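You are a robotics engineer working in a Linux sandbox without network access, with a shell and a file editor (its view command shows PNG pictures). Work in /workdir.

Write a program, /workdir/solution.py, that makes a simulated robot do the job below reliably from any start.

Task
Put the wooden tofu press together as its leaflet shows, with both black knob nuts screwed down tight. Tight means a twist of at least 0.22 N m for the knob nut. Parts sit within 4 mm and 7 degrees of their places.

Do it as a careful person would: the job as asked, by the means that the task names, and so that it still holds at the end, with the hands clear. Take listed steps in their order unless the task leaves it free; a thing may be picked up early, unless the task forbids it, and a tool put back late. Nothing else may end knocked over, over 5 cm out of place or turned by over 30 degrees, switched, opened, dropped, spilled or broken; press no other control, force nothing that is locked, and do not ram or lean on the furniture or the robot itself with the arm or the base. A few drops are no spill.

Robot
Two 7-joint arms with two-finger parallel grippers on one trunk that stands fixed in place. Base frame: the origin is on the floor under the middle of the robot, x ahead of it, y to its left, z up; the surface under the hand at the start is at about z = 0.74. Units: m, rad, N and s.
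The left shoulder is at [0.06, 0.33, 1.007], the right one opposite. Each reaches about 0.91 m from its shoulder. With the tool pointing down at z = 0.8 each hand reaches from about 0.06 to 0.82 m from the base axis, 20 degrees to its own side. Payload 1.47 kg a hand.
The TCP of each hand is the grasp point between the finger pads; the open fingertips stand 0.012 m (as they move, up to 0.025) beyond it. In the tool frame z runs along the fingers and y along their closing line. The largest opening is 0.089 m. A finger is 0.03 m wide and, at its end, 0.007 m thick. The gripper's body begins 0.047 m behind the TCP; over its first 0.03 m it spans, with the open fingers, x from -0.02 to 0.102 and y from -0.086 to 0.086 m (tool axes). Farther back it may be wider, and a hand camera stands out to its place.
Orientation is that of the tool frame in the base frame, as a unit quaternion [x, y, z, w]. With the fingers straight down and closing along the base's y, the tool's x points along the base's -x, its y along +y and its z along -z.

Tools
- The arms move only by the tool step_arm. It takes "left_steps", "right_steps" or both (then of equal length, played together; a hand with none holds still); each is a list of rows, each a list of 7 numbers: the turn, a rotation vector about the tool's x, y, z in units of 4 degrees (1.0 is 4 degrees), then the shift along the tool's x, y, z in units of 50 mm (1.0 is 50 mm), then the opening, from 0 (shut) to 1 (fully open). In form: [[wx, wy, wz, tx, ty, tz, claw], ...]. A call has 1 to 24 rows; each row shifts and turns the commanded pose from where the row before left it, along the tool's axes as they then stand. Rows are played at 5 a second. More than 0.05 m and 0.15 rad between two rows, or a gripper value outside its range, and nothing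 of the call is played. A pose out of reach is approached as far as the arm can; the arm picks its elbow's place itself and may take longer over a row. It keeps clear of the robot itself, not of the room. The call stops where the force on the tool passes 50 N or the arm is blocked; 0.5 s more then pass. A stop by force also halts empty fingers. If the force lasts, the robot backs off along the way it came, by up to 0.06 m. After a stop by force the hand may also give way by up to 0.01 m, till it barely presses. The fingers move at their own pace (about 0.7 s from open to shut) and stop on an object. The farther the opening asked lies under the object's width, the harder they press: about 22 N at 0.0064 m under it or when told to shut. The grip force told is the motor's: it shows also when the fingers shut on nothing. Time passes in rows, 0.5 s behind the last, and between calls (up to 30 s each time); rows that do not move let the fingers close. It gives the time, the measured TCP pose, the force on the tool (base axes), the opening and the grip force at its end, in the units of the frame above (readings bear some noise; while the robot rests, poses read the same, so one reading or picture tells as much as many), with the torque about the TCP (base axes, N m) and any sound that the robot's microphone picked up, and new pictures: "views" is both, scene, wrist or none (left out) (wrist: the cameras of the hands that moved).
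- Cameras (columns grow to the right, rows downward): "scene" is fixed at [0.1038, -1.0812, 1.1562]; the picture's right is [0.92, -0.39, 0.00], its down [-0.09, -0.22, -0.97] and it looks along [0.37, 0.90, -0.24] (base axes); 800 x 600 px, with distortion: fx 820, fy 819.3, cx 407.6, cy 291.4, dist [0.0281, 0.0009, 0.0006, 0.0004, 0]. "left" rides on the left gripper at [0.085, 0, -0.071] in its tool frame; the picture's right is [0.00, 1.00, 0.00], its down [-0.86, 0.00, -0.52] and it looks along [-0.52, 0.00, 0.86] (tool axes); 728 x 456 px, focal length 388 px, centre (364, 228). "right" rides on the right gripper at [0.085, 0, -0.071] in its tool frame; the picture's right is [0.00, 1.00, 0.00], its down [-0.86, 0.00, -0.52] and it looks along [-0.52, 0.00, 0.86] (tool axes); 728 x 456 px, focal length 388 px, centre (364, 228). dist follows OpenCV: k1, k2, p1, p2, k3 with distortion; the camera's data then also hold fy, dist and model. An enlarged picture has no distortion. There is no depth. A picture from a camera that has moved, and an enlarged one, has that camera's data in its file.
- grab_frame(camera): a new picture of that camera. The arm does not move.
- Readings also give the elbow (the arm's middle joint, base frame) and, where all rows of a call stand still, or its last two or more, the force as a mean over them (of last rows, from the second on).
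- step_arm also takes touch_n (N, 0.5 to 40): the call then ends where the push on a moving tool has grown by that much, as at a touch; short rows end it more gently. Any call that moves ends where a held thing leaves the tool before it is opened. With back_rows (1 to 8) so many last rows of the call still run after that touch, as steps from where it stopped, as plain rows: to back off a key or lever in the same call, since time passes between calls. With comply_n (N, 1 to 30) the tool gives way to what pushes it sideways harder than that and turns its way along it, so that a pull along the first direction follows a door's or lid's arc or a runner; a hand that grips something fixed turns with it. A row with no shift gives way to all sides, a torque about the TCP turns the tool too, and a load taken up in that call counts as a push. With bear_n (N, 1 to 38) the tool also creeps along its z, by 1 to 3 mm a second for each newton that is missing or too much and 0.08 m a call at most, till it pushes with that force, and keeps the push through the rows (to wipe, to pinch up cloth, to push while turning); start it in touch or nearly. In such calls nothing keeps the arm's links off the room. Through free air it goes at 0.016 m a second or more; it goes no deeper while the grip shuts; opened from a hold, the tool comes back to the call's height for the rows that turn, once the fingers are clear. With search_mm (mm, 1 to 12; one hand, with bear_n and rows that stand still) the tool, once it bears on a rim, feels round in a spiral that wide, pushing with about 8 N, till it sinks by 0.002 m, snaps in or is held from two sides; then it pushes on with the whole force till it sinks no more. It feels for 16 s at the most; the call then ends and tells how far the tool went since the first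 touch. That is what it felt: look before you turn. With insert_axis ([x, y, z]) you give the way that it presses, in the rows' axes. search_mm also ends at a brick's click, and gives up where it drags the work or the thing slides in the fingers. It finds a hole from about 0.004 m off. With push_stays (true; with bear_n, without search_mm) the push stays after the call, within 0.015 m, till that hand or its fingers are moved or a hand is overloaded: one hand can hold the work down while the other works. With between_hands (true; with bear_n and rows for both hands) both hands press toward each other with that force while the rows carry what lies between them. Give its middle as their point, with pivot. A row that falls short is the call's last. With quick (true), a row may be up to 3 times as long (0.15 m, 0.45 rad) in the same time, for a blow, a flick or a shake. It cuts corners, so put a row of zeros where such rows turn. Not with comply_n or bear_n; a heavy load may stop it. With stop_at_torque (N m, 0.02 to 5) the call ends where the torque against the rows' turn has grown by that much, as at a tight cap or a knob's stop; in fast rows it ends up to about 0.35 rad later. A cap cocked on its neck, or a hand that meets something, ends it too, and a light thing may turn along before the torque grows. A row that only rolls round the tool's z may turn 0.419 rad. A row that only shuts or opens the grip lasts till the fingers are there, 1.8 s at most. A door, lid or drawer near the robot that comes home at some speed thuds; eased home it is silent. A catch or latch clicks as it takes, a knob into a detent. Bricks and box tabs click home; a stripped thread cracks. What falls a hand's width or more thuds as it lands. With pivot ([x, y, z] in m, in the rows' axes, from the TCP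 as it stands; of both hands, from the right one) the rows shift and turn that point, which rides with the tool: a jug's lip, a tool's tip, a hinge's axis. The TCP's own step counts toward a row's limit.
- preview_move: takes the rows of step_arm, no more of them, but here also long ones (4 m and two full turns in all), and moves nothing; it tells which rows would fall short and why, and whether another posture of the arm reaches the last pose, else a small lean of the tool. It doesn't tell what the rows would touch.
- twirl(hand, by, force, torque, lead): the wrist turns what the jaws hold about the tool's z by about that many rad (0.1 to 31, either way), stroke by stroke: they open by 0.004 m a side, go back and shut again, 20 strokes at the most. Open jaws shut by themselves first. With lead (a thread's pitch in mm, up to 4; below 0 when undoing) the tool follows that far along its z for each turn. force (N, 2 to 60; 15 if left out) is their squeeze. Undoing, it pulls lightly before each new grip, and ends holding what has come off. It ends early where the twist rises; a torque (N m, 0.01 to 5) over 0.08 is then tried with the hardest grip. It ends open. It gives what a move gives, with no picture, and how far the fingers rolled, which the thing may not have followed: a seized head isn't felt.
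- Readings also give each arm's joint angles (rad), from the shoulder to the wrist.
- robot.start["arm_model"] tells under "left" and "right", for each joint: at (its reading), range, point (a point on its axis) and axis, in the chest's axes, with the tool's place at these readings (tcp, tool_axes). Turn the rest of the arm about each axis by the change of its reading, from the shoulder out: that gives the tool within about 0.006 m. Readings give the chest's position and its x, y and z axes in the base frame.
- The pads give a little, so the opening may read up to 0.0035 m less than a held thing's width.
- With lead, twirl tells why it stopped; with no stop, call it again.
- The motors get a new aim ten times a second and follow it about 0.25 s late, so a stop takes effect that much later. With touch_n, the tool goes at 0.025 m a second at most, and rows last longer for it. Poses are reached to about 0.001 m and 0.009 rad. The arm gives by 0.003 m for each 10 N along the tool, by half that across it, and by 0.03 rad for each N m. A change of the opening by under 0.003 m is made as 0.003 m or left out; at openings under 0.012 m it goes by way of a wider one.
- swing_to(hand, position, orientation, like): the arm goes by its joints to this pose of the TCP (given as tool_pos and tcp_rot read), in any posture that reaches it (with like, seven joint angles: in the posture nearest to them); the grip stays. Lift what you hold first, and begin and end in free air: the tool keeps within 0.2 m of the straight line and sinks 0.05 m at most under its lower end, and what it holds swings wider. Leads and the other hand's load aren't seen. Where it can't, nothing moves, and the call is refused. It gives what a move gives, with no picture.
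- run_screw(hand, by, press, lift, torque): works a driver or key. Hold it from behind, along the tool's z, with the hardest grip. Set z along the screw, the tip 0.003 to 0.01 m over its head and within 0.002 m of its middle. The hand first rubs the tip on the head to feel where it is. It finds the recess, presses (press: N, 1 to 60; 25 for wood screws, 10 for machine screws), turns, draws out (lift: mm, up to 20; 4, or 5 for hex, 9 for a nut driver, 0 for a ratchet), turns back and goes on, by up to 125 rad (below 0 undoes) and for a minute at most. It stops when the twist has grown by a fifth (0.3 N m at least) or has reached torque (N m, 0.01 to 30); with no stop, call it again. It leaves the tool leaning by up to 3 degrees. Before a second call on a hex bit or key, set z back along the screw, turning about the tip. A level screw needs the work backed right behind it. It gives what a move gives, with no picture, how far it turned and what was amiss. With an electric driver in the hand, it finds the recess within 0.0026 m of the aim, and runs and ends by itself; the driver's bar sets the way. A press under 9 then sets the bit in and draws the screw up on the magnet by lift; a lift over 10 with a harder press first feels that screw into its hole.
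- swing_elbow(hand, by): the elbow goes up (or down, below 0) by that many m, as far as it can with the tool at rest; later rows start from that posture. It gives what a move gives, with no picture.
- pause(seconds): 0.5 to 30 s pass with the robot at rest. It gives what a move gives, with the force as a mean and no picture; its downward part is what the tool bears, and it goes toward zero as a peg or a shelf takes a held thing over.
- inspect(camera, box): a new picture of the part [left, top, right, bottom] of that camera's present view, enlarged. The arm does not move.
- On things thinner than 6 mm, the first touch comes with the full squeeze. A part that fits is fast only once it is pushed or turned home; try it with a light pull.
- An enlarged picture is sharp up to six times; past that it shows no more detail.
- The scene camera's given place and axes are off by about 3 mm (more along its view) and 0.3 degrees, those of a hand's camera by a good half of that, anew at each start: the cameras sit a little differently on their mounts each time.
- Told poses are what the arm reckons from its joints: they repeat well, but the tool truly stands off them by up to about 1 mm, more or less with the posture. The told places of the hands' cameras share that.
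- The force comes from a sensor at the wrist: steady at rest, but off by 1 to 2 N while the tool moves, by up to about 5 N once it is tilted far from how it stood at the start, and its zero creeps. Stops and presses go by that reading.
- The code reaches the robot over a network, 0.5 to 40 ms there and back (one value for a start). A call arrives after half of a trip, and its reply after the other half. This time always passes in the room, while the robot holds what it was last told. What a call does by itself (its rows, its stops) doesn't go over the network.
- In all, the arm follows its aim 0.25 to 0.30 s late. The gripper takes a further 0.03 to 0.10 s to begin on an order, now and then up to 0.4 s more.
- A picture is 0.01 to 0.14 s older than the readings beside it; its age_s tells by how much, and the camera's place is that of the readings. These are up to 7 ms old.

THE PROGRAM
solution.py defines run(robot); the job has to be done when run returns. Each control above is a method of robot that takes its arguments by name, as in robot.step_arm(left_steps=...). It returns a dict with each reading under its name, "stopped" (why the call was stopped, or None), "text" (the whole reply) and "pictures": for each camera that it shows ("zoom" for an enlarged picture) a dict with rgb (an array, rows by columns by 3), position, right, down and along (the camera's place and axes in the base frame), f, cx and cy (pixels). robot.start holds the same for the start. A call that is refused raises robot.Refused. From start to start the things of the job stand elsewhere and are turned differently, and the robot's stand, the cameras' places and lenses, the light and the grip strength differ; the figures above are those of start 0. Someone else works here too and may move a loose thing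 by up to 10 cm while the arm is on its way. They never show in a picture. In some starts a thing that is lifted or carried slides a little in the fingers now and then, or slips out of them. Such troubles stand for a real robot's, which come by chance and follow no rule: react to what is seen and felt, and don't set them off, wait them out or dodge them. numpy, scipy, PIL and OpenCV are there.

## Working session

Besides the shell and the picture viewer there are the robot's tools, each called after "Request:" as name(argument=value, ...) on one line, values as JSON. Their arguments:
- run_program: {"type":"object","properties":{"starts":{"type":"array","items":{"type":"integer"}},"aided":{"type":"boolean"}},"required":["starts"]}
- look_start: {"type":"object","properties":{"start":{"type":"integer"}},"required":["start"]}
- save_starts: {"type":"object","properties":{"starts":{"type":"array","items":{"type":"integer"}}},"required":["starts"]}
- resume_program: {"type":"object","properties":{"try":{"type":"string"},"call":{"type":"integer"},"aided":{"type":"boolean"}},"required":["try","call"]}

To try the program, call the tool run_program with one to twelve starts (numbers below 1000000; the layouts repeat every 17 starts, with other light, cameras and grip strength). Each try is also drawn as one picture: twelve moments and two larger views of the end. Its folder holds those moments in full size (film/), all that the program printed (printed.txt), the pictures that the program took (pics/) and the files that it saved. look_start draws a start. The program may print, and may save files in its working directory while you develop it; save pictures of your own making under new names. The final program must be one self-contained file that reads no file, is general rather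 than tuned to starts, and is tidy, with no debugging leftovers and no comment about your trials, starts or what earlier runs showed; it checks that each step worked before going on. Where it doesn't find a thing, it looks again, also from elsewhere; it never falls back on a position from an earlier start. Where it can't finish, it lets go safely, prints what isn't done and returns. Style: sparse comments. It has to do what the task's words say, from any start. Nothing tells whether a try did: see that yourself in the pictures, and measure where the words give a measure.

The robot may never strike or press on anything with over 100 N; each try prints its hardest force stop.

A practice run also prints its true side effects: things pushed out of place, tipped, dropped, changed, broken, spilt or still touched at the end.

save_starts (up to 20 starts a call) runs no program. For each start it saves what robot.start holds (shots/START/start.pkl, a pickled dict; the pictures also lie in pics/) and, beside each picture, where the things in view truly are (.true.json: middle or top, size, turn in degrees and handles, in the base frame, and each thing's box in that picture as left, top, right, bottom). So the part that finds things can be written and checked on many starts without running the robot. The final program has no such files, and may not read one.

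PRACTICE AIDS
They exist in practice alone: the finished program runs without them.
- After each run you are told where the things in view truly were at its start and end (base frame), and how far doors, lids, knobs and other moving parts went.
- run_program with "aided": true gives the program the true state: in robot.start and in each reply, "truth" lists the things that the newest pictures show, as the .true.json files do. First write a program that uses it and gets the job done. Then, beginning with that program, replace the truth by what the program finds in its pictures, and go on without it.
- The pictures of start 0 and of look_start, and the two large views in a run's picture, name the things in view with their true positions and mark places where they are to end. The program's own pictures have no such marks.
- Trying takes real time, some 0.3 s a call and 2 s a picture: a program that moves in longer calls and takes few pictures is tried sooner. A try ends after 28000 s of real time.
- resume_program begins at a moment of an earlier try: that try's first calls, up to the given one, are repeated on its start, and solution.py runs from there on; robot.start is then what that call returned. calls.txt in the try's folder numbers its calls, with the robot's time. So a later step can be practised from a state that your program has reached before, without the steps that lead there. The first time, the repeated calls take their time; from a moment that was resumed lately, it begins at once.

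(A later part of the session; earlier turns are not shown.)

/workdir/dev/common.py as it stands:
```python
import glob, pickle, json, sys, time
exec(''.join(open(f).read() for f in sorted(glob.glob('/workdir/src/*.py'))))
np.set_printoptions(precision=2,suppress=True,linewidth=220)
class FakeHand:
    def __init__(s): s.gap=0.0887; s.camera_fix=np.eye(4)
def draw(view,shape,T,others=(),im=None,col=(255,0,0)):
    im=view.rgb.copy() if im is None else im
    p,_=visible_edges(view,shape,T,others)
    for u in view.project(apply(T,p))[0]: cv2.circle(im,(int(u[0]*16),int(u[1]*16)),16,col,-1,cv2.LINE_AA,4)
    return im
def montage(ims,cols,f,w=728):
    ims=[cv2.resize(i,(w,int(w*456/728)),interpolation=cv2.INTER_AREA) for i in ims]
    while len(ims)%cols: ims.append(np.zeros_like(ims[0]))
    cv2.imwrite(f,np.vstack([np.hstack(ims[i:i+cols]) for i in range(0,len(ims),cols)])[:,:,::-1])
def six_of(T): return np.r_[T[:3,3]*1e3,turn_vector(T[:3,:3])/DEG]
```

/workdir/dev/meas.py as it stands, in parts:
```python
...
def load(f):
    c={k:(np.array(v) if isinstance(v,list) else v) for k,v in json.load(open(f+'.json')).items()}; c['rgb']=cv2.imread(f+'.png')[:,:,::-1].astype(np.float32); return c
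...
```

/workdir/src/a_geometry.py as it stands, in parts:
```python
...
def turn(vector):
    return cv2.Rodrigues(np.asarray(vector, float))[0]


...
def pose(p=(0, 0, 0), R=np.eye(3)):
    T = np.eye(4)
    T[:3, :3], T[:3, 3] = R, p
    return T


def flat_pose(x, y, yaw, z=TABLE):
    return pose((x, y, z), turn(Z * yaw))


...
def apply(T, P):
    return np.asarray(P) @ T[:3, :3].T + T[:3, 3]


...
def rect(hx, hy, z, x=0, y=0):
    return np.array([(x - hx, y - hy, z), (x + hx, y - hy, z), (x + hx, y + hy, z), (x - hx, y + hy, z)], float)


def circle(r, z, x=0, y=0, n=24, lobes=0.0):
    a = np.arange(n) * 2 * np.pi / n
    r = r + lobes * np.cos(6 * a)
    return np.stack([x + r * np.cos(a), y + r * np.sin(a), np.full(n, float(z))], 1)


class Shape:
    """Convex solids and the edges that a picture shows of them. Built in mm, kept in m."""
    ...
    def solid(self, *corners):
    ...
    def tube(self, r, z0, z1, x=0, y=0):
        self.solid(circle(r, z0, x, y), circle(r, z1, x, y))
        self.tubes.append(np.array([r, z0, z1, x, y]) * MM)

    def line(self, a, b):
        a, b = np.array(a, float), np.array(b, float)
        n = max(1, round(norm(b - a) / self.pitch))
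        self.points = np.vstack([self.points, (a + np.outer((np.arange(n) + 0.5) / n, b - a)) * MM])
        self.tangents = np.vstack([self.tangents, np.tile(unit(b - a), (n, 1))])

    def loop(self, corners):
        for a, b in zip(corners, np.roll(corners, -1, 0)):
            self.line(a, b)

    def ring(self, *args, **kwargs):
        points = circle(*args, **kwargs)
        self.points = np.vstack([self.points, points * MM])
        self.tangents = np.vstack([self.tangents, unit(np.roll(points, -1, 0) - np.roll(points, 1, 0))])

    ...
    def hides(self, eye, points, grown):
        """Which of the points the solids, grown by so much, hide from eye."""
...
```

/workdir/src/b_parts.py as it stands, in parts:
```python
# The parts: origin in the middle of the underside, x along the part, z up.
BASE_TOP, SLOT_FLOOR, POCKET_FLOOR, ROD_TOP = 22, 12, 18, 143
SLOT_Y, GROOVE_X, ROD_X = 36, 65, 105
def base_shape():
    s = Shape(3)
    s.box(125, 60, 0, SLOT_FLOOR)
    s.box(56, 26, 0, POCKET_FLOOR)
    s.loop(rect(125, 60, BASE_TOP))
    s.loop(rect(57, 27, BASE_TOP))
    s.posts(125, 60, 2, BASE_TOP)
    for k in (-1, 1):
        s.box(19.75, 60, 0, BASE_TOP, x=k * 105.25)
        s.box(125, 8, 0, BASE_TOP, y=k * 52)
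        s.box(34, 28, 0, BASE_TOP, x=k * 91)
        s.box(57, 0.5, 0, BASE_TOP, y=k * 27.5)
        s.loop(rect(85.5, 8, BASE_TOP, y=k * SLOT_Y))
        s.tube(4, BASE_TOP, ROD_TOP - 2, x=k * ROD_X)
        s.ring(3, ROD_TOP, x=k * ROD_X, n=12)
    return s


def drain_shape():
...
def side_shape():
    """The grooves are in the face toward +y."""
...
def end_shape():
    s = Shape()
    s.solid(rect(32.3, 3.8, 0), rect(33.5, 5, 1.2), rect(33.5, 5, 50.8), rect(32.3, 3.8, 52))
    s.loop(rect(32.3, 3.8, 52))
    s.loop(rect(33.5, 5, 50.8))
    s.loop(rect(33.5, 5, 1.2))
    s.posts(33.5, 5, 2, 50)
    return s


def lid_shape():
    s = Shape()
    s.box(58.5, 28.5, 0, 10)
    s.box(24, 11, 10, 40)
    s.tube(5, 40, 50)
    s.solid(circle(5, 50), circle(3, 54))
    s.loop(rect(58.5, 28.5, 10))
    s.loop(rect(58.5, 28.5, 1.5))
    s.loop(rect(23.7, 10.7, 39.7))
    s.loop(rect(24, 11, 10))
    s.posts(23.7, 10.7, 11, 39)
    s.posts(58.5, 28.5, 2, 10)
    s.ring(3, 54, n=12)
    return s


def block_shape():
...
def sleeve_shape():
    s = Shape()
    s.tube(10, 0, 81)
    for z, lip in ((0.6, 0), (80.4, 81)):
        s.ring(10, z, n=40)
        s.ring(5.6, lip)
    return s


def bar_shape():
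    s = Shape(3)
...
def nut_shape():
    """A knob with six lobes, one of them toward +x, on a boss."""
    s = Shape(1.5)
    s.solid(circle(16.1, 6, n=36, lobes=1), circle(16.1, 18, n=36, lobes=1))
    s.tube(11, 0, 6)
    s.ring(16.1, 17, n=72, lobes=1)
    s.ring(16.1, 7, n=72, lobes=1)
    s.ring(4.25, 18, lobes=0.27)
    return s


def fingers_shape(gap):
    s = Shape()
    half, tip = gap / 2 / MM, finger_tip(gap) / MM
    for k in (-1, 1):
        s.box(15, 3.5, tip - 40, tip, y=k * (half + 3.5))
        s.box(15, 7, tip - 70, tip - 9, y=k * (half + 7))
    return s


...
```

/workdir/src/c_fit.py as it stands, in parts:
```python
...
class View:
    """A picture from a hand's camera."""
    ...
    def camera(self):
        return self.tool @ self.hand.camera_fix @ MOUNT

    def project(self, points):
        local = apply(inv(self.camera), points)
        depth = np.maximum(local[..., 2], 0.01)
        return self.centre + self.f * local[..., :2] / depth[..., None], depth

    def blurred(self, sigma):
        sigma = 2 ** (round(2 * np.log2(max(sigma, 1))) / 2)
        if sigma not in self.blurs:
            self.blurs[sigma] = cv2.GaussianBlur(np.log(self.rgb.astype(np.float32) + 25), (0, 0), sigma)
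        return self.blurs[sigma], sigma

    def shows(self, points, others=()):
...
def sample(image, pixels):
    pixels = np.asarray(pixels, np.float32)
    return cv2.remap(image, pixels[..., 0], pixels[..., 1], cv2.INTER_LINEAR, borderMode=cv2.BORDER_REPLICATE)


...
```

View /workdir/dev/m.png

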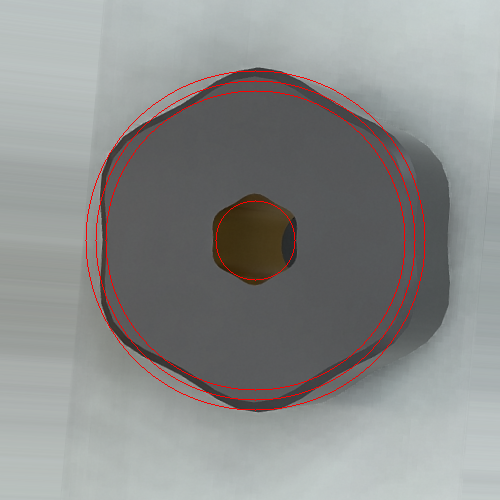

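```bash
cd /workdir; python3 - <<'EOF'
s=open('src/b_parts.py').read()
s=s.replace("BASE_TOP, SLOT_FLOOR, POCKET_FLOOR, ROD_TOP = 22, 12, 18, 143","BASE_TOP, SLOT_FLOOR, POCKET_FLOOR, ROD_TOP = 23, 13, 19, 143")
s=s.replace("s.loop(rect(85.5, 8, BASE_TOP, y=k * SLOT_Y))","s.loop(rect(85.5, 8, BASE_TOP, y=k * (SLOT_Y + 0.1)))")
s=s.replace("s.ring(3, ROD_TOP, x=k * ROD_X, n=12)","s.ring(3, ROD_TOP, x=k * ROD_X, n=16)\n        s.solid(circle(4, ROD_TOP - 2, x=k * ROD_X), circle(3, ROD_TOP, x=k * ROD_X))")
s=s.replace("""    s.loop(rect(32.3, 3.8, 52))
    s.loop(rect(33.5, 5, 50.8))
    s.loop(rect(33.5, 5, 1.2))""","""    for z, shoulder in ((0, 1.5), (52, 50.5)):
        s.loop(rect(32.3, 3.8, z))
        s.loop(rect(33.5, 5, shoulder))""").replace("rect(33.5, 5, 1.2), rect(33.5, 5, 50.8)","rect(33.5, 5, 1.5), rect(33.5, 5, 50.5)")
s=s.replace("s.loop(rect(58.5, 28.5, 1.5))","s.loop(rect(58.5, 28.5, 1.2))").replace("s.loop(rect(23.7, 10.7, 39.7))","s.loop(rect(23.7, 10.7, 39.6))").replace("    s.loop(rect(24, 11, 10))\n","")
s=s.replace("s.ring(5.6, lip)\n    return s\n\n\ndef bar","s.ring(5.4, lip)\n    return s\n\n\ndef bar")
a=s.index("    s.solid(circle(16.1"); b=s.index("def fingers_shape")
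s=s[:a]+'''    s.solid(circle(15.3, 6), circle(15.3, 17), circle(14.4, 18))
    for k in range(3):
        s.solid(np.vstack([rect(16.7, 2, 6), rect(16.7, 2, 17)]) @ turn(Z * k * np.pi / 3).T)
    s.tube(11, 0, 6)
    s.ring(15.3, 18, n=72, lobes=0.85)
    s.ring(16.2, 17, n=72, lobes=0.9)
    s.ring(16.2, 7, n=72, lobes=0.9)
    s.ring(4.25, 18, lobes=0.25)
    return s


def leaflet_shape():
    """Origin in the middle of the lower edge; the sheet leans back toward +y."""
    s = Shape(4)
    up = np.array([0, np.sin(32.5 * DEG), np.cos(32.5 * DEG)])
    for height in (0, 8, 96, 185):
        s.line(up * height - 205 * X, up * height + 205 * X)
    for x, low in ((-205, 8), (-102.5, 8), (0, 96), (50, 8), (102.5, 96), (205, 8)):
        s.line(up * low + x * X, up * (low + 88) + x * X)
    return s


def leaflet_bulk():
    s = Shape()
    for y in range(0, 170, 10):
        s.corners.append(rect(212, 5, (y + 10) / np.tan(32.5 * DEG), y=y + 5) * MM)
    return s


'''+s[b:]
s+='''
def about(axis, degrees, middle=0.0):
    """A turn of a part about the point so many mm above its origin."""
    R = turn(axis * degrees * DEG)
    return pose(middle * MM * (Z - R @ Z), R)


class Kind:
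    """What is known of a part.

    body: half sizes and middle height of the box that the fingers take; pinches: its axes that they may close along;
    ahead: how far from its middle, toward the camera, they best take it; twins: poses that look and fit the same;
    seats: its places on the base; mouth: how far above its seat it first meets the press.
    """

    def __init__(self, name, shape, colour, count=1, floor=0, body=(0, 0, 0, 0), pinches=(Y,), ahead=0,
                 folds=2, flips=False, seats=(), mouth=0, drop=0):
        self.name, self.shape, self.colour, self.count, self.floor = name, shape, colour, count, floor * MM
        self.half, self.middle, self.pinches = np.array(body[:3]) * MM, body[3] * MM * Z, pinches
        self.ahead, self.folds, self.mouth, self.drop = ahead * MM, folds, mouth * MM, drop * MM
        self.twins = [about(Z, 360 * k / folds) @ about(X, flip, body[3])
                      for k in range(folds) for flip in ((0, 180) if flips else (0,))]
        self.seats = [flat_pose(x * MM, y * MM, yaw * DEG, z * MM) for x, y, z, yaw in seats]
        self.round = folds > 6


def radial(step, first=0):
    return tuple(turn(Z * a * DEG) @ X for a in range(first, 180, step))


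WOOD, DARK_WOOD, PALE_WOOD = (0.42, -0.01, -0.1), (0.33, -0.05, -0.42), (0.33, 0.04, 0.12)
WHITE, BLACK = (0.02, 0, 0.25), (-0.03, -0.01, -0.5)
BASE = Kind('base', base_shape(), WOOD)
DRAIN = Kind('drain board', drain_shape(), DARK_WOOD, body=(55.5, 25.5, 9, 9), ahead=-20,
             seats=[(0, 0, POCKET_FLOOR, 0)], mouth=4)
SIDE = Kind('side board', side_shape(), PALE_WOOD, 2, floor=8, body=(85, 6, 31, 31), pinches=(Y, Z), ahead=12,
            folds=1, seats=[(0, -SLOT_Y, SLOT_FLOOR, 0), (0, SLOT_Y, SLOT_FLOOR, 180)], mouth=10)
END = Kind('end board', end_shape(), PALE_WOOD, 2, floor=8, body=(33.5, 5, 26, 26), pinches=(Y, X, Z), ahead=-14,
           flips=True, seats=[(k * GROOVE_X, 0, BASE_TOP, 90) for k in (-1, 1)], mouth=52, drop=26)
LID = Kind('lid', lid_shape(), WOOD, body=(24, 11, 15, 25), pinches=(Y, X), seats=[(0, 0, 37, 0)], mouth=38)
BLOCK = Kind('pressing block', block_shape(), DARK_WOOD, body=(19, 19, 13, 13), pinches=radial(15), folds=24,
             flips=True, seats=[(0, 0, 77, 0)], mouth=14)
SLEEVE = Kind('sleeve', sleeve_shape(), WHITE, 2, floor=10, body=(10, 10, 40.5, 40.5), pinches=radial(15), folds=24,
              flips=True, seats=[(k * ROD_X, 0, BASE_TOP, 0) for k in (-1, 1)], mouth=120)
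BAR = Kind('cross bar', bar_shape(), DARK_WOOD, body=(122, 15, 9, 9), pinches=(Y, Z), ahead=32, flips=True,
           seats=[(0, 0, 104, 0)], mouth=39)
NUT = Kind('knob nut', nut_shape(), BLACK, 2, body=(15.7, 15.7, 6, 12), pinches=radial(60, 30), folds=6,
           seats=[(k * ROD_X, 0, 122, 0) for k in (-1, 1)], mouth=21)
LEAFLET = Kind('leaflet', leaflet_shape(), None, folds=1)
STEPS = (DRAIN, SIDE, END, LID, BLOCK, SLEEVE, BAR, NUT)

'''
open('src/b_parts.py','w').write(s)
EOF
cat > src/d_find.py <<'EOF'
# ---------------------------------------------------------------- searching the table

class Grid:
    """A patch of the table, seen from straight above: rows along x, columns along y."""

    def __init__(self, x0, x1, y0, y1, step=2 * MM):
        self.corner, self.step = np.array([x0, y0]), step
        self.size = (int((x1 - x0) / step), int((y1 - y0) / step))

    def points(self, z):
        xy = np.moveaxis(np.indices(self.size), 0, -1) * self.step + self.corner
        return np.dstack([xy, np.full(self.size, z)])

    def cells(self, points):
        cells = np.rint((points[..., :2] - self.corner) / self.step).astype(int)
        return np.clip(cells[..., 0], 0, self.size[0] - 1), np.clip(cells[..., 1], 0, self.size[1] - 1)

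    def warp(self, view, z, others=(), grown=0):
        """The picture laid on the level z, and where it holds."""
        pixels, depth = view.project(self.points(z))
        image = view.blurred(0.5 * self.step * view.f / np.median(depth))[0]
        covered = cover(view, [(view.fingers, view.tool)], 14 * view.f / 388) | cover(view, others, grown)
        covered[:2], covered[-2:], covered[:, :2], covered[:, -2:] = 1, 1, 1, 1
        return sample(image, pixels), (sample(covered, pixels) == 0) & (depth > 0.02)


def cover(view, shapes, grown):
    mask = np.zeros(view.rgb.shape[:2], np.uint8)
    for shape, T in shapes:
        for corners in shape.corners:
            outline = cv2.convexHull(view.project(apply(T, corners))[0].clip(-9999, 9999).astype(np.int32))
            cv2.fillConvexPoly(mask, outline, 1)
            cv2.polylines(mask, [outline], True, 1, int(2 * grown) + 1)
    return mask


WORK = Grid(0.2, 1.0, -0.52, 0.6)


def tints(colours):
    r, g, b = np.moveaxis(colours, -1, 0)
    return np.stack([r - b, g - (r + b) / 2, (r + g + b) / 3], -1)


def table_tint(views):
    """The table's colour in one camera: the commonest near-grey on its top."""
    patch = Grid(0.38, 0.76, -0.33, 0.42, 0.01)
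    seen = np.vstack([tints(image[valid]) for image, valid in (patch.warp(v, TABLE) for v in views)])
    seen = seen[np.abs(seen[:, 0]) < 0.2]
    return np.median(seen[norm(seen[:, :2] - np.median(seen[:, :2], 0), axis=1) < 0.05], 0)


def likeness(tint, colour):
    spread = (0.17, 0.05, 0.45) if colour[0] > 0.1 else (0.09, 0.05, 0.4)
    return np.exp(-0.5 * np.square((tint - colour) / spread).sum(-1)).astype(np.float32)


def face_points(shape, T, eye):
    """Points on the shape's skin that lie clear of its edges and face eye."""
    eye = apply(inv(T), eye)
    points = shape.skin[~shape.hides(eye, shape.skin, -0.3 * MM)]
    edges = shape.edges(eye)[0]
    clear = norm(points[:, None] - edges[None], axis=2).min(1) > 1.5 * MM
    return apply(T, points[clear])


def colour_match(kind, T, views, others):
    found = []
    for view in views:
        points = face_points(kind.shape, T, view.camera[:3, 3])
        points = points[view.shows(points, others)]
        if len(points):
            tint = tints(sample(view.blurred(1)[0], view.project(points)[0][None])[0]) - view.hand.table_tint
            found.append(likeness(tint, kind.colour))
    return float(np.concatenate(found).mean()) if found else 0.0


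class Search:
    """Slides a shape's level edges over the pictures, laid on the heights of those edges."""

    def __init__(self, views, grid, others=()):
        self.views, self.grid, self.others, self.levels = views, grid, others, {}
        self.padded = [fft.next_fast_len(n + 70) for n in grid.size]

    def level(self, z):
        key = round(z / (2 * MM))
        if key not in self.levels:
            edges, count, seen = 0, 0, []
            for view in self.views:
                image, valid = self.grid.warp(view, key * 2 * MM, self.others, 1)
                valid = ndimage.binary_erosion(valid)
                slope = np.gradient(image, axis=0) + 1j * np.gradient(image, axis=1)
                edges = edges + valid * np.square(slope).sum(2) / (np.square(np.abs(slope)).sum(2) + 0.06 ** 2)
                count = count + valid
                seen.append((tints(image) - view.hand.table_tint, valid))
            count = count + 0.3
            self.levels[key] = fft.fft2((edges / count).astype(np.complex64), self.padded), seen, count
        return self.levels[key]

    def spectrum(self, points, values):
        plane = np.zeros(self.padded, np.complex64)
        at = points[:, :2] / self.grid.step
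        low = np.floor(at).astype(int)
        for corner in itertools.product((0, 1), repeat=2):
            share = np.prod(1 - np.abs(at - low - corner), 1)
            np.add.at(plane, tuple(((low + corner) % self.padded).T), values * share)
        return np.conj(fft.fft2(plane))

    def best(self, kind, rest, yaws, count):
        """The likeliest poses among rest, turned by one of the yaws and slid along the table."""
        eye = apply(inv(rest), rest[:3, 3] + 2 * Z)
        points, tangents = kind.shape.edges(eye)
        shown = ~kind.shape.hides(eye, points, -0.05 * MM)
        points, tangents = apply(rest, points[shown]), tangents[shown] @ rest[:3, :3].T
        left = np.abs(tangents[:, 2]) < 0.3
        layers = []
        while left.any() and len(layers) < (1 if kind.colour else 3):
            near = (np.abs(points[:, 2, None] - points[:, 2]) < 2 * MM) & left
            layers.append(near[np.argmax(left * near.sum(1) * (1 + 20 * (points[:, 2] - rest[2, 3])))])
            left &= ~layers[-1]
        levels = [self.level(points[layer, 2].mean()) for layer in layers]
        if kind.colour:
            face = face_points(kind.shape, rest, rest[:3, 3] + 2 * Z)
            face = face[face[:, 2] > points[layers[0], 2].mean() - 3 * MM]
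            _, seen, number = levels[0]
            colour = fft.fft2(sum(likeness(tint, kind.colour) * valid for tint, valid in seen) / number, self.padded)
        top, top_yaw = np.full(self.grid.size, -1.0), np.zeros(self.grid.size)
        for yaw in yaws:
            R = turn(Z * yaw)
            along = tangents @ R.T
            across = -np.square(along[:, 0] + 1j * along[:, 1]) / np.sum(layers)
            total = sum(level[0] * self.spectrum(points[k] @ R.T, across[k]) for level, k in zip(levels, layers))
            if kind.colour and len(face):
                total = total + 0.5 * colour * self.spectrum(face @ R.T, 1 / len(face))
            score = fft.ifft2(total).real[:self.grid.size[0], :self.grid.size[1]]
            top_yaw[score > top] = yaw
            top = np.maximum(top, score)
        peaks = np.argwhere(top == ndimage.maximum_filter(top, 9))
        peaks = peaks[np.argsort(-top[tuple(peaks.T)])[:count]]
        return [(top[i, j], flat_pose(*(self.grid.corner + self.grid.step * np.array([i, j])), top_yaw[i, j], 0) @ rest)
                for i, j in peaks]


def yaw_range(kind, upright=True):
    size = np.abs(kind.shape.points[:, :2] if upright else kind.shape.points).max()
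    whole = 2 * np.pi / (kind.folds if upright else 1)
    return np.linspace(0, whole, 1 if kind.round and upright else int(whole * size / (4 * MM)) + 2, endpoint=False)


def resting(T, sway=1.5 * MM, tilt=0.002):
    """Spread of a pose that is free to slide and turn on the table, in its own axes."""
    up = np.abs(T[2, :3])
    return np.r_[np.where(up > 0.7, sway, 0.02), np.where(up > 0.7, 0.5, tilt)]

EOF
cat > dev/det.py <<'EOF'
exec(open('/workdir/dev/common.py').read())
key={'tofu press base':BASE,'ribbed drain board':DRAIN,'grooved side board':SIDE,'end board':END,'pressing lid':LID,'round pressing block':BLOCK,'stop sleeve':SLEEVE,'cross bar':BAR,'knob nut':NUT}
for s in map(int,sys.argv[1:]):
    t0=time.time()
    st=pickle.load(open(f'/workdir/shots/{s}/start.pkl','rb')); V=[]; tr={}
    for h in('left','right'):
        v=View(st['pictures'][h],FakeHand()); v.hand.table_tint=table_tint([v]); V.append(v)
    for h in('left','right','scene'):
        for t in json.load(open(f'/workdir/shots/{s}/pics/000_{h}.true.json'))['things']:
            if t['name'] in key: tr[tuple(t['centre'])]=key[t['name']]
    S=Search(V,WORK); print('start',s)
    for kind in (BASE,)+STEPS:
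        o=[]
        for sc,T in S.best(kind,pose((0,0,TABLE+kind.floor)),yaw_range(kind),kind.count+1):
            f=fit(kind.shape,T,V,loose=resting(T)); d=min(norm(np.array(c[:2])-f.T[:2,3]) for c,k in tr.items() if k is kind)
            o.append(f"{'OK' if d<.006 else '--'} {sc:.2f}/{f.score:.2f}/{colour_match(kind,f.T,V,()):.2f}")
        print(f'  {kind.name:15s}',' | '.join(o))
    for sc,T in S.best(LEAFLET,pose((0,0,TABLE)),np.arange(-105,-74,1.5)*DEG,2):
        f=fit(LEAFLET.shape,T,V,loose=resting(T)); print('  leaflet',round(sc,2),round(f.score,2),f.seen,six_of(f.T)[[0,1,5]],end='')
    print(' t',time.time()-t0)
EOF
python3 dev/det.py 0 9 15
```

```text
start 0
  base            OK 0.83/0.90/0.55 | -- 0.66/0.64/0.44
  drain board     OK 0.85/0.97/0.49 | -- 0.77/0.80/0.41
  side board      -- 0.74/0.53/0.17 | -- 0.72/0.51/0.13 | -- 0.71/0.54/0.13
  end board       OK 0.98/0.77/0.19 | -- 0.97/0.68/0.10 | -- 0.87/0.68/0.08
  lid             OK 0.87/0.80/0.59 | -- 0.83/0.76/0.69
  pressing block  OK 0.84/0.95/0.41 | -- 0.55/0.35/0.53
  sleeve          OK 0.70/0.78/0.36 | OK 0.68/0.81/0.37 | -- 0.53/0.56/0.31
  cross bar       OK 0.76/0.91/0.60 | -- 0.60/0.40/0.34
  knob nut        OK 0.91/0.78/0.67 | OK 0.87/0.81/0.57 | -- 0.48/0.32/0.67
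  leaflet 0.37 0.43 776 [377.08 -24.73 -90.29]  leaflet 0.37 0.44 778 [376.51 -72.5  -90.23] t 8.442375659942627
start 9
  base            OK 0.93/0.86/0.62 | -- 0.77/0.73/0.48
  drain board     OK 0.89/0.95/0.47 | -- 0.81/0.81/0.40
  side board      -- 0.68/0.56/0.10 | -- 0.68/0.53/0.11 | -- 0.63/0.40/0.14
  end board       -- 0.87/0.75/0.23 | -- 0.87/0.60/0.23 | -- 0.86/0.75/0.23
  lid             -- 0.90/0.68/0.81 | OK 0.85/0.88/0.67
  pressing block  OK 0.80/0.92/0.29 | -- 0.55/0.42/0.65
  sleeve          OK 0.86/0.82/0.54 | OK 0.80/0.83/0.38 | -- 0.61/0.63/0.15
  cross bar       OK 0.96/0.90/0.77 | -- 0.59/0.56/0.43
  knob nut        OK 0.99/0.82/0.82 | OK 0.66/0.70/0.54 | -- 0.57/0.36/0.37
  leaflet 0.33 0.37 897 [376.69 130.83 -90.15]  leaflet 0.3 0.36 909 [376.34  61.06 -90.02] t 7.967312812805176
start 15
  base            OK 0.91/0.82/0.53 | -- 0.60/0.48/0.40
  drain board     -- 0.41/0.50/0.29 | -- 0.41/0.50/0.25
  side board      OK 0.85/0.72/0.18 | -- 0.75/0.61/0.20 | -- 0.73/0.61/0.19
  end board       OK 0.95/0.71/0.28 | OK 0.89/0.87/0.22 | -- 0.86/0.53/0.15
  lid             OK 0.85/0.91/0.67 | -- 0.83/0.60/0.71
  pressing block  OK 0.87/0.90/0.32 | -- 0.57/0.52/0.57
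  sleeve          OK 0.74/0.81/0.38 | OK 0.74/0.82/0.34 | -- 0.59/0.37/0.50
  cross bar       OK 0.91/0.97/0.60 | -- 0.61/0.34/0.32
  knob nut        OK 0.94/0.89/0.77 | OK 0.81/0.84/0.56 | -- 0.53/0.60/0.33
  leaflet 0.42 0.57 492 [375.34  45.79 -89.82]  leaflet 0.35 0.49 540 [ 375.59 -106.7   -89.77] t 8.27301573753357
```

```bash
cd /workdir && ls -la . src dev runs && cat src/a_geometry.py src/b_parts.py
```

```text
.:
total 40
drwxr-xr-x  8 agent agent 4096 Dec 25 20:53 .
drwxr-xr-x 22 root  root  4096 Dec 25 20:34 ..
drwxr-xr-x  2 agent agent 4096 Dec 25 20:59 dev
drwxr-xr-x  2 agent agent 4096 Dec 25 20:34 pics
drwxr-xr-x  6 agent agent 4096 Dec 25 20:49 runs
drwxr-xr-x 19 agent agent 4096 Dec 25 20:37 shots
-rw-r--r--  1 agent agent 4233 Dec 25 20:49 solution.py
drwxr-xr-x  2 agent agent 4096 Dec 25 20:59 src
drwxr-xr-x  3 agent agent 4096 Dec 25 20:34 start0

dev:
total 24624
drwxr-xr-x 2 agent agent    4096 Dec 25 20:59 .
drwxr-xr-x 8 agent agent    4096 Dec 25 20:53 ..
-rw-r--r-- 1 agent agent    2108 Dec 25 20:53 bundle.py
-rw-r--r-- 1 agent agent     858 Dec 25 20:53 common.py
-rw-r--r-- 1 agent agent    1397 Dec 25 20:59 det.py
-rw-r--r-- 1 agent agent    1976 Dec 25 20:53 edges.py
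-rw-r--r-- 1 agent agent     457 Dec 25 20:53 fix13.pkl
-rw-r--r-- 1 agent agent     966 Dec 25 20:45 grid.py
-rw-r--r-- 1 agent agent 4099332 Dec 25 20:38 lay0.png
-rw-r--r-- 1 agent agent 4168818 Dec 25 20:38 lay1.png
-rw-r--r-- 1 agent agent 3955355 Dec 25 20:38 lay2.png
-rw-r--r-- 1 agent agent 4159548 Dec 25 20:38 lay3.png
-rw-r--r-- 1 agent agent 4052242 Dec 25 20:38 lay4.png
-rw-r--r-- 1 agent agent 2840844 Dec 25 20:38 lay5.png
-rw-r--r-- 1 agent agent     798 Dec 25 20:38 layouts.py
-rw-r--r-- 1 agent agent  210648 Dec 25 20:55 m.png
-rw-r--r-- 1 agent agent 1657005 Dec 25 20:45 m2.png
-rw-r--r-- 1 agent agent    2473 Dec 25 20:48 meas.py
-rw-r--r-- 1 agent agent     630 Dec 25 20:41 mont.py
-rw-r--r-- 1 agent agent     805 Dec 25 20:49 mount.py
-rw-r--r-- 1 agent agent    3053 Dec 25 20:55 stats.py
-rw-r--r-- 1 agent agent    2082 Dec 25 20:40 xlib.py

runs:
total 24
drwxr-xr-x 6 agent agent 4096 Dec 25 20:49 .
drwxr-xr-x 8 agent agent 4096 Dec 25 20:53 ..
drwxr-xr-x 4 agent agent 4096 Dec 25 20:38 002_start0
drwxr-xr-x 4 agent agent 4096 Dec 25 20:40 003_start0
drwxr-xr-x 4 agent agent 4096 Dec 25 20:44 004_start0
drwxr-xr-x 4 agent agent 4096 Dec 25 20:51 005_start13

src:
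total 40
drwxr-xr-x 2 agent agent 4096 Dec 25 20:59 .
drwxr-xr-x 8 agent agent 4096 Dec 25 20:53 ..
-rw-r--r-- 1 agent agent 5174 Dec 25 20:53 a_geometry.py
-rw-r--r-- 1 agent agent 7633 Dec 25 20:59 b_parts.py
-rw-r--r-- 1 agent agent 5188 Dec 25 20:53 c_fit.py
-rw-r--r-- 1 agent agent 7345 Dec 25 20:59 d_find.py
"""Puts the wooden tofu press together as its leaflet shows and tightens both knob nuts."""
import itertools
from collections import namedtuple

import cv2
import numpy as np
from scipy import fft, ndimage
from scipy.spatial import ConvexHull
from scipy.spatial.transform import Rotation

MM = 1e-3
DEG = np.pi / 180
TABLE = 0.74
X, Y, Z = np.eye(3)
norm = np.linalg.norm


class Trouble(Exception):
    pass


# ---------------------------------------------------------------- poses

def turn(vector):
    return cv2.Rodrigues(np.asarray(vector, float))[0]


def turn_vector(R):
    return Rotation.from_matrix(R).as_rotvec()


def pose(p=(0, 0, 0), R=np.eye(3)):
    T = np.eye(4)
    T[:3, :3], T[:3, 3] = R, p
    return T


def flat_pose(x, y, yaw, z=TABLE):
    return pose((x, y, z), turn(Z * yaw))


def inv(T):
    return pose(-T[:3, :3].T @ T[:3, 3], T[:3, :3].T)


def apply(T, P):
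    return np.asarray(P) @ T[:3, :3].T + T[:3, 3]


def shifted(T, by):
    return pose(T[:3, 3] + by, T[:3, :3])


def nudge(six):
    return pose(six[:3], turn(six[3:]))


def yaw_of(T):
    return np.arctan2(T[1, 0], T[0, 0])


def wrap(angle):
    return (angle + np.pi) % (2 * np.pi) - np.pi


def unit(v):
    return v / (norm(v, axis=-1, keepdims=True) + 1e-12)


def apart(A, B):
    """Distance and angle between two poses."""
    return norm(A[:3, 3] - B[:3, 3]), norm(turn_vector(A[:3, :3].T @ B[:3, :3]))


# ---------------------------------------------------------------- shapes

def rect(hx, hy, z, x=0, y=0):
    return np.array([(x - hx, y - hy, z), (x + hx, y - hy, z), (x + hx, y + hy, z), (x - hx, y + hy, z)], float)


def circle(r, z, x=0, y=0, n=24, lobes=0.0):
    a = np.arange(n) * 2 * np.pi / n
    r = r + lobes * np.cos(6 * a)
    return np.stack([x + r * np.cos(a), y + r * np.sin(a), np.full(n, float(z))], 1)


class Shape:
    """Convex solids and the edges that a picture shows of them. Built in mm, kept in m."""

    def __init__(self, pitch=2.0):
        self.pitch = pitch
        self.solids, self.corners, self.tubes = [], [], []
        self.points, self.tangents, self.skin = np.zeros((0, 3)), np.zeros((0, 3)), np.zeros((0, 3))

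    def solid(self, *corners):
        corners = np.vstack(corners) * MM
        hull = ConvexHull(corners)
        self.solids.append(np.unique(hull.equations.round(7), axis=0))
        self.corners.append(corners)
        skin = []
        for a, b, c in corners[hull.simplices]:
            n = int(max(norm(b - a), norm(c - a), norm(c - b)) / (3 * MM)) + 1
            i, j = np.nonzero(np.add.outer(np.arange(n + 1), np.arange(n + 1)) <= n)
            skin.append(a + np.outer(i / n, b - a) + np.outer(j / n, c - a))
        skin = np.vstack([corners, *skin])
        self.skin = np.vstack([self.skin, skin[np.unique((skin / (4 * MM)).round(), axis=0, return_index=True)[1]]])

    def box(self, hx, hy, z0, z1, x=0, y=0):
        self.solid(rect(hx, hy, z0, x, y), rect(hx, hy, z1, x, y))

    def tube(self, r, z0, z1, x=0, y=0):
        self.solid(circle(r, z0, x, y), circle(r, z1, x, y))
        self.tubes.append(np.array([r, z0, z1, x, y]) * MM)

    def line(self, a, b):
        a, b = np.array(a, float), np.array(b, float)
        n = max(1, round(norm(b - a) / self.pitch))
        self.points = np.vstack([self.points, (a + np.outer((np.arange(n) + 0.5) / n, b - a)) * MM])
        self.tangents = np.vstack([self.tangents, np.tile(unit(b - a), (n, 1))])

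    def loop(self, corners):
        for a, b in zip(corners, np.roll(corners, -1, 0)):
            self.line(a, b)

    def ring(self, *args, **kwargs):
        points = circle(*args, **kwargs)
        self.points = np.vstack([self.points, points * MM])
        self.tangents = np.vstack([self.tangents, unit(np.roll(points, -1, 0) - np.roll(points, 1, 0))])

    def posts(self, hx, hy, z0, z1):
        for a, b in zip(rect(hx, hy, z0), rect(hx, hy, z1)):
            self.line(a, b)

    def edges(self, eye):
        """Edge points and their directions, with the outlines of round parts as seen from eye."""
        points, tangents = [self.points], [self.tangents]
        for r, z0, z1, x, y in self.tubes:
            away = np.hypot(eye[0] - x, eye[1] - y)
            if away > 1.5 * r:
                z = np.arange(z0 + MM, z1 - MM, self.pitch * MM)
                for side in (-1, 1):
                    a = np.arctan2(eye[1] - y, eye[0] - x) + side * np.arccos(r / away)
                    points.append(np.outer(z, Z) + (x + r * np.cos(a), y + r * np.sin(a), 0))
                    tangents.append(np.tile(Z, (len(z), 1)))
        return np.vstack(points), np.vstack(tangents)

    def hides(self, eye, points, grown):
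        """Which of the points the solids, grown by so much, hide from eye."""
        hidden = np.zeros(len(points), bool)
        rays = points - eye
        for faces in self.solids:
            outside = faces[:, :3] @ eye + faces[:, 3] - grown
            rate = rays @ faces[:, :3].T
            rate[np.abs(rate) < 1e-9] = 1e-9
            at = -outside / rate
            hidden |= np.where(rate < 0, at, 0).max(1) < np.minimum(np.where(rate > 0, at, 1).min(1), 1)
        return hidden

# The parts: origin in the middle of the underside, x along the part, z up.
BASE_TOP, SLOT_FLOOR, POCKET_FLOOR, ROD_TOP = 23, 13, 19, 143
SLOT_Y, GROOVE_X, ROD_X = 36, 65, 105


def base_shape():
    s = Shape(3)
    s.box(125, 60, 0, SLOT_FLOOR)
    s.box(56, 26, 0, POCKET_FLOOR)
    s.loop(rect(125, 60, BASE_TOP))
    s.loop(rect(57, 27, BASE_TOP))
    s.posts(125, 60, 2, BASE_TOP)
    for k in (-1, 1):
        s.box(19.75, 60, 0, BASE_TOP, x=k * 105.25)
        s.box(125, 8, 0, BASE_TOP, y=k * 52)
        s.box(34, 28, 0, BASE_TOP, x=k * 91)
        s.box(57, 0.5, 0, BASE_TOP, y=k * 27.5)
        s.loop(rect(85.5, 8, BASE_TOP, y=k * (SLOT_Y + 0.1)))
        s.tube(4, BASE_TOP, ROD_TOP - 2, x=k * ROD_X)
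        s.ring(3, ROD_TOP, x=k * ROD_X, n=16)
        s.solid(circle(4, ROD_TOP - 2, x=k * ROD_X), circle(3, ROD_TOP, x=k * ROD_X))
    return s


def drain_shape():
    s = Shape(2.5)
    s.box(55.5, 25.5, 0, 13)
    s.loop(rect(55.5, 25.5, 1))
    s.posts(55.5, 25.5, 2, 17)
    for i in range(-3, 4):
        s.box(5, 25.5, 13, 18, x=i * 16.7)
        s.loop(rect(4.6, 25.5, 18, x=i * 16.7))
    return s


def side_shape():
    """The grooves are in the face toward +y."""
    s = Shape(2.5)
    s.box(85, 4, 0, 62, y=-2)
    s.box(58.5, 6, 0, 62)
    s.line((-85, -6, 62), (85, -6, 62))
    s.line((-58, 6, 62), (58, 6, 62))
    s.loop(rect(85, 6, 1.5))
    s.posts(85, 6, 2, 62)
    for k in (-1, 1):
        s.box(6.75, 6, 0, 62, x=k * 78.25)
        s.line((k * 85, -6, 62), (k * 85, 6, 62))
        s.line((k * 72, 6, 62), (k * 85, 6, 62))
        s.line((k * 59, 2, 62), (k * 71, 2, 62))
        for x, top in ((59.5, 58), (70.5, 72)):
            s.line((k * x, 6, 2), (k * x, 6, 59))
            s.line((k * top, 2, 62), (k * top, 6, 62))
    return s


def end_shape():
    s = Shape()
    s.solid(rect(32.3, 3.8, 0), rect(33.5, 5, 1.5), rect(33.5, 5, 50.5), rect(32.3, 3.8, 52))
    for z, shoulder in ((0, 1.5), (52, 50.5)):
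        s.loop(rect(32.3, 3.8, z))
        s.loop(rect(33.5, 5, shoulder))
    s.posts(33.5, 5, 2, 50)
    return s


def lid_shape():
    s = Shape()
    s.box(58.5, 28.5, 0, 10)
    s.box(24, 11, 10, 40)
    s.tube(5, 40, 50)
    s.solid(circle(5, 50), circle(3, 54))
    s.loop(rect(58.5, 28.5, 10))
    s.loop(rect(58.5, 28.5, 1.2))
    s.loop(rect(23.7, 10.7, 39.6))
    s.posts(23.7, 10.7, 11, 39)
    s.posts(58.5, 28.5, 2, 10)
    s.ring(3, 54, n=12)
    return s


def block_shape():
    s = Shape(1.5)
    s.tube(19, 0, 26)
    for z, lip in ((0.6, 0), (25.4, 26)):
        s.ring(19, z, n=60)
        s.ring(7.1, lip)
        s.ring(5.6, abs(lip - 1.5))
    return s


def sleeve_shape():
    s = Shape()
    s.tube(10, 0, 81)
    for z, lip in ((0.6, 0), (80.4, 81)):
        s.ring(10, z, n=40)
        s.ring(5.4, lip)
    return s


def bar_shape():
    s = Shape(3)
    s.box(122, 15, 0, 18)
    s.posts(121.8, 14.8, 1, 17)
    for z in (0.2, 17.8):
        s.loop(rect(121.8, 14.8, z))
    for z, k in itertools.product((0, 18), (-1, 1)):
        s.ring(5, z, x=k * ROD_X, n=20)
    return s


def nut_shape():
    """A knob with six lobes, one of them toward +x, on a boss."""
    s = Shape(1.5)
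    s.solid(circle(15.3, 6), circle(15.3, 17), circle(14.4, 18))
    for k in range(3):
        s.solid(np.vstack([rect(16.7, 2, 6), rect(16.7, 2, 17)]) @ turn(Z * k * np.pi / 3).T)
    s.tube(11, 0, 6)
    s.ring(15.3, 18, n=72, lobes=0.85)
    s.ring(16.2, 17, n=72, lobes=0.9)
    s.ring(16.2, 7, n=72, lobes=0.9)
    s.ring(4.25, 18, lobes=0.25)
    return s


def leaflet_shape():
    """Origin in the middle of the lower edge; the sheet leans back toward +y."""
    s = Shape(4)
    up = np.array([0, np.sin(32.5 * DEG), np.cos(32.5 * DEG)])
    for height in (0, 8, 96, 185):
        s.line(up * height - 205 * X, up * height + 205 * X)
    for x, low in ((-205, 8), (-102.5, 8), (0, 96), (50, 8), (102.5, 96), (205, 8)):
        s.line(up * low + x * X, up * (low + 88) + x * X)
    return s


def leaflet_bulk():
    s = Shape()
    for y in range(0, 170, 10):
        s.corners.append(rect(212, 5, (y + 10) / np.tan(32.5 * DEG), y=y + 5) * MM)
    return s


def fingers_shape(gap):
    s = Shape()
    half, tip = gap / 2 / MM, finger_tip(gap) / MM
    for k in (-1, 1):
        s.box(15, 3.5, tip - 40, tip, y=k * (half + 3.5))
        s.box(15, 7, tip - 70, tip - 9, y=k * (half + 7))
    return s


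def finger_tip(gap):
    return np.interp(gap, (0, 0.018, 0.036, 0.053, 0.07, 0.089), (0.0248, 0.025, 0.0242, 0.022, 0.0183, 0.012))


def about(axis, degrees, middle=0.0):
    """A turn of a part about the point so many mm above its origin."""
    R = turn(axis * degrees * DEG)
    return pose(middle * MM * (Z - R @ Z), R)


class Kind:
    """What is known of a part.

    body: half sizes and middle height of the box that the fingers take; pinches: its axes that they may close along;
    ahead: how far from its middle, toward the camera, they best take it; twins: poses that look and fit the same;
    seats: its places on the base; mouth: how far above its seat it first meets the press.
    """

    def __init__(self, name, shape, colour, count=1, floor=0, body=(0, 0, 0, 0), pinches=(Y,), ahead=0,
                 folds=2, flips=False, seats=(), mouth=0, drop=0):
        self.name, self.shape, self.colour, self.count, self.floor = name, shape, colour, count, floor * MM
        self.half, self.middle, self.pinches = np.array(body[:3]) * MM, body[3] * MM * Z, pinches
        self.ahead, self.folds, self.mouth, self.drop = ahead * MM, folds, mouth * MM, drop * MM
        self.twins = [about(Z, 360 * k / folds) @ about(X, flip, body[3])
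                      for k in range(folds) for flip in ((0, 180) if flips else (0,))]
        self.seats = [flat_pose(x * MM, y * MM, yaw * DEG, z * MM) for x, y, z, yaw in seats]
        self.round = folds > 6


def radial(step, first=0):
    return tuple(turn(Z * a * DEG) @ X for a in range(first, 180, step))


WOOD, DARK_WOOD, PALE_WOOD = (0.42, -0.01, -0.1), (0.33, -0.05, -0.42), (0.33, 0.04, 0.12)
WHITE, BLACK = (0.02, 0, 0.25), (-0.03, -0.01, -0.5)
BASE = Kind('base', base_shape(), WOOD)
DRAIN = Kind('drain board', drain_shape(), DARK_WOOD, body=(55.5, 25.5, 9, 9), ahead=-20,
             seats=[(0, 0, POCKET_FLOOR, 0)], mouth=4)
SIDE = Kind('side board', side_shape(), PALE_WOOD, 2, floor=8, body=(85, 6, 31, 31), pinches=(Y, Z), ahead=12,
            folds=1, seats=[(0, -SLOT_Y, SLOT_FLOOR, 0), (0, SLOT_Y, SLOT_FLOOR, 180)], mouth=10)
END = Kind('end board', end_shape(), PALE_WOOD, 2, floor=8, body=(33.5, 5, 26, 26), pinches=(Y, X, Z), ahead=-14,
           flips=True, seats=[(k * GROOVE_X, 0, BASE_TOP, 90) for k in (-1, 1)], mouth=52, drop=26)
LID = Kind('lid', lid_shape(), WOOD, body=(24, 11, 15, 25), pinches=(Y, X), seats=[(0, 0, 37, 0)], mouth=38)
BLOCK = Kind('pressing block', block_shape(), DARK_WOOD, body=(19, 19, 13, 13), pinches=radial(15), folds=24,
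             flips=True, seats=[(0, 0, 77, 0)], mouth=14)
SLEEVE = Kind('sleeve', sleeve_shape(), WHITE, 2, floor=10, body=(10, 10, 40.5, 40.5), pinches=radial(15), folds=24,
              flips=True, seats=[(k * ROD_X, 0, BASE_TOP, 0) for k in (-1, 1)], mouth=120)
BAR = Kind('cross bar', bar_shape(), DARK_WOOD, body=(122, 15, 9, 9), pinches=(Y, Z), ahead=32, flips=True,
           seats=[(0, 0, 104, 0)], mouth=39)
NUT = Kind('knob nut', nut_shape(), BLACK, 2, body=(15.7, 15.7, 6, 12), pinches=radial(60, 30), folds=6,
           seats=[(k * ROD_X, 0, 122, 0) for k in (-1, 1)], mouth=21)
LEAFLET = Kind('leaflet', leaflet_shape(), None, folds=1)
STEPS = (DRAIN, SIDE, END, LID, BLOCK, SLEEVE, BAR, NUT)
```

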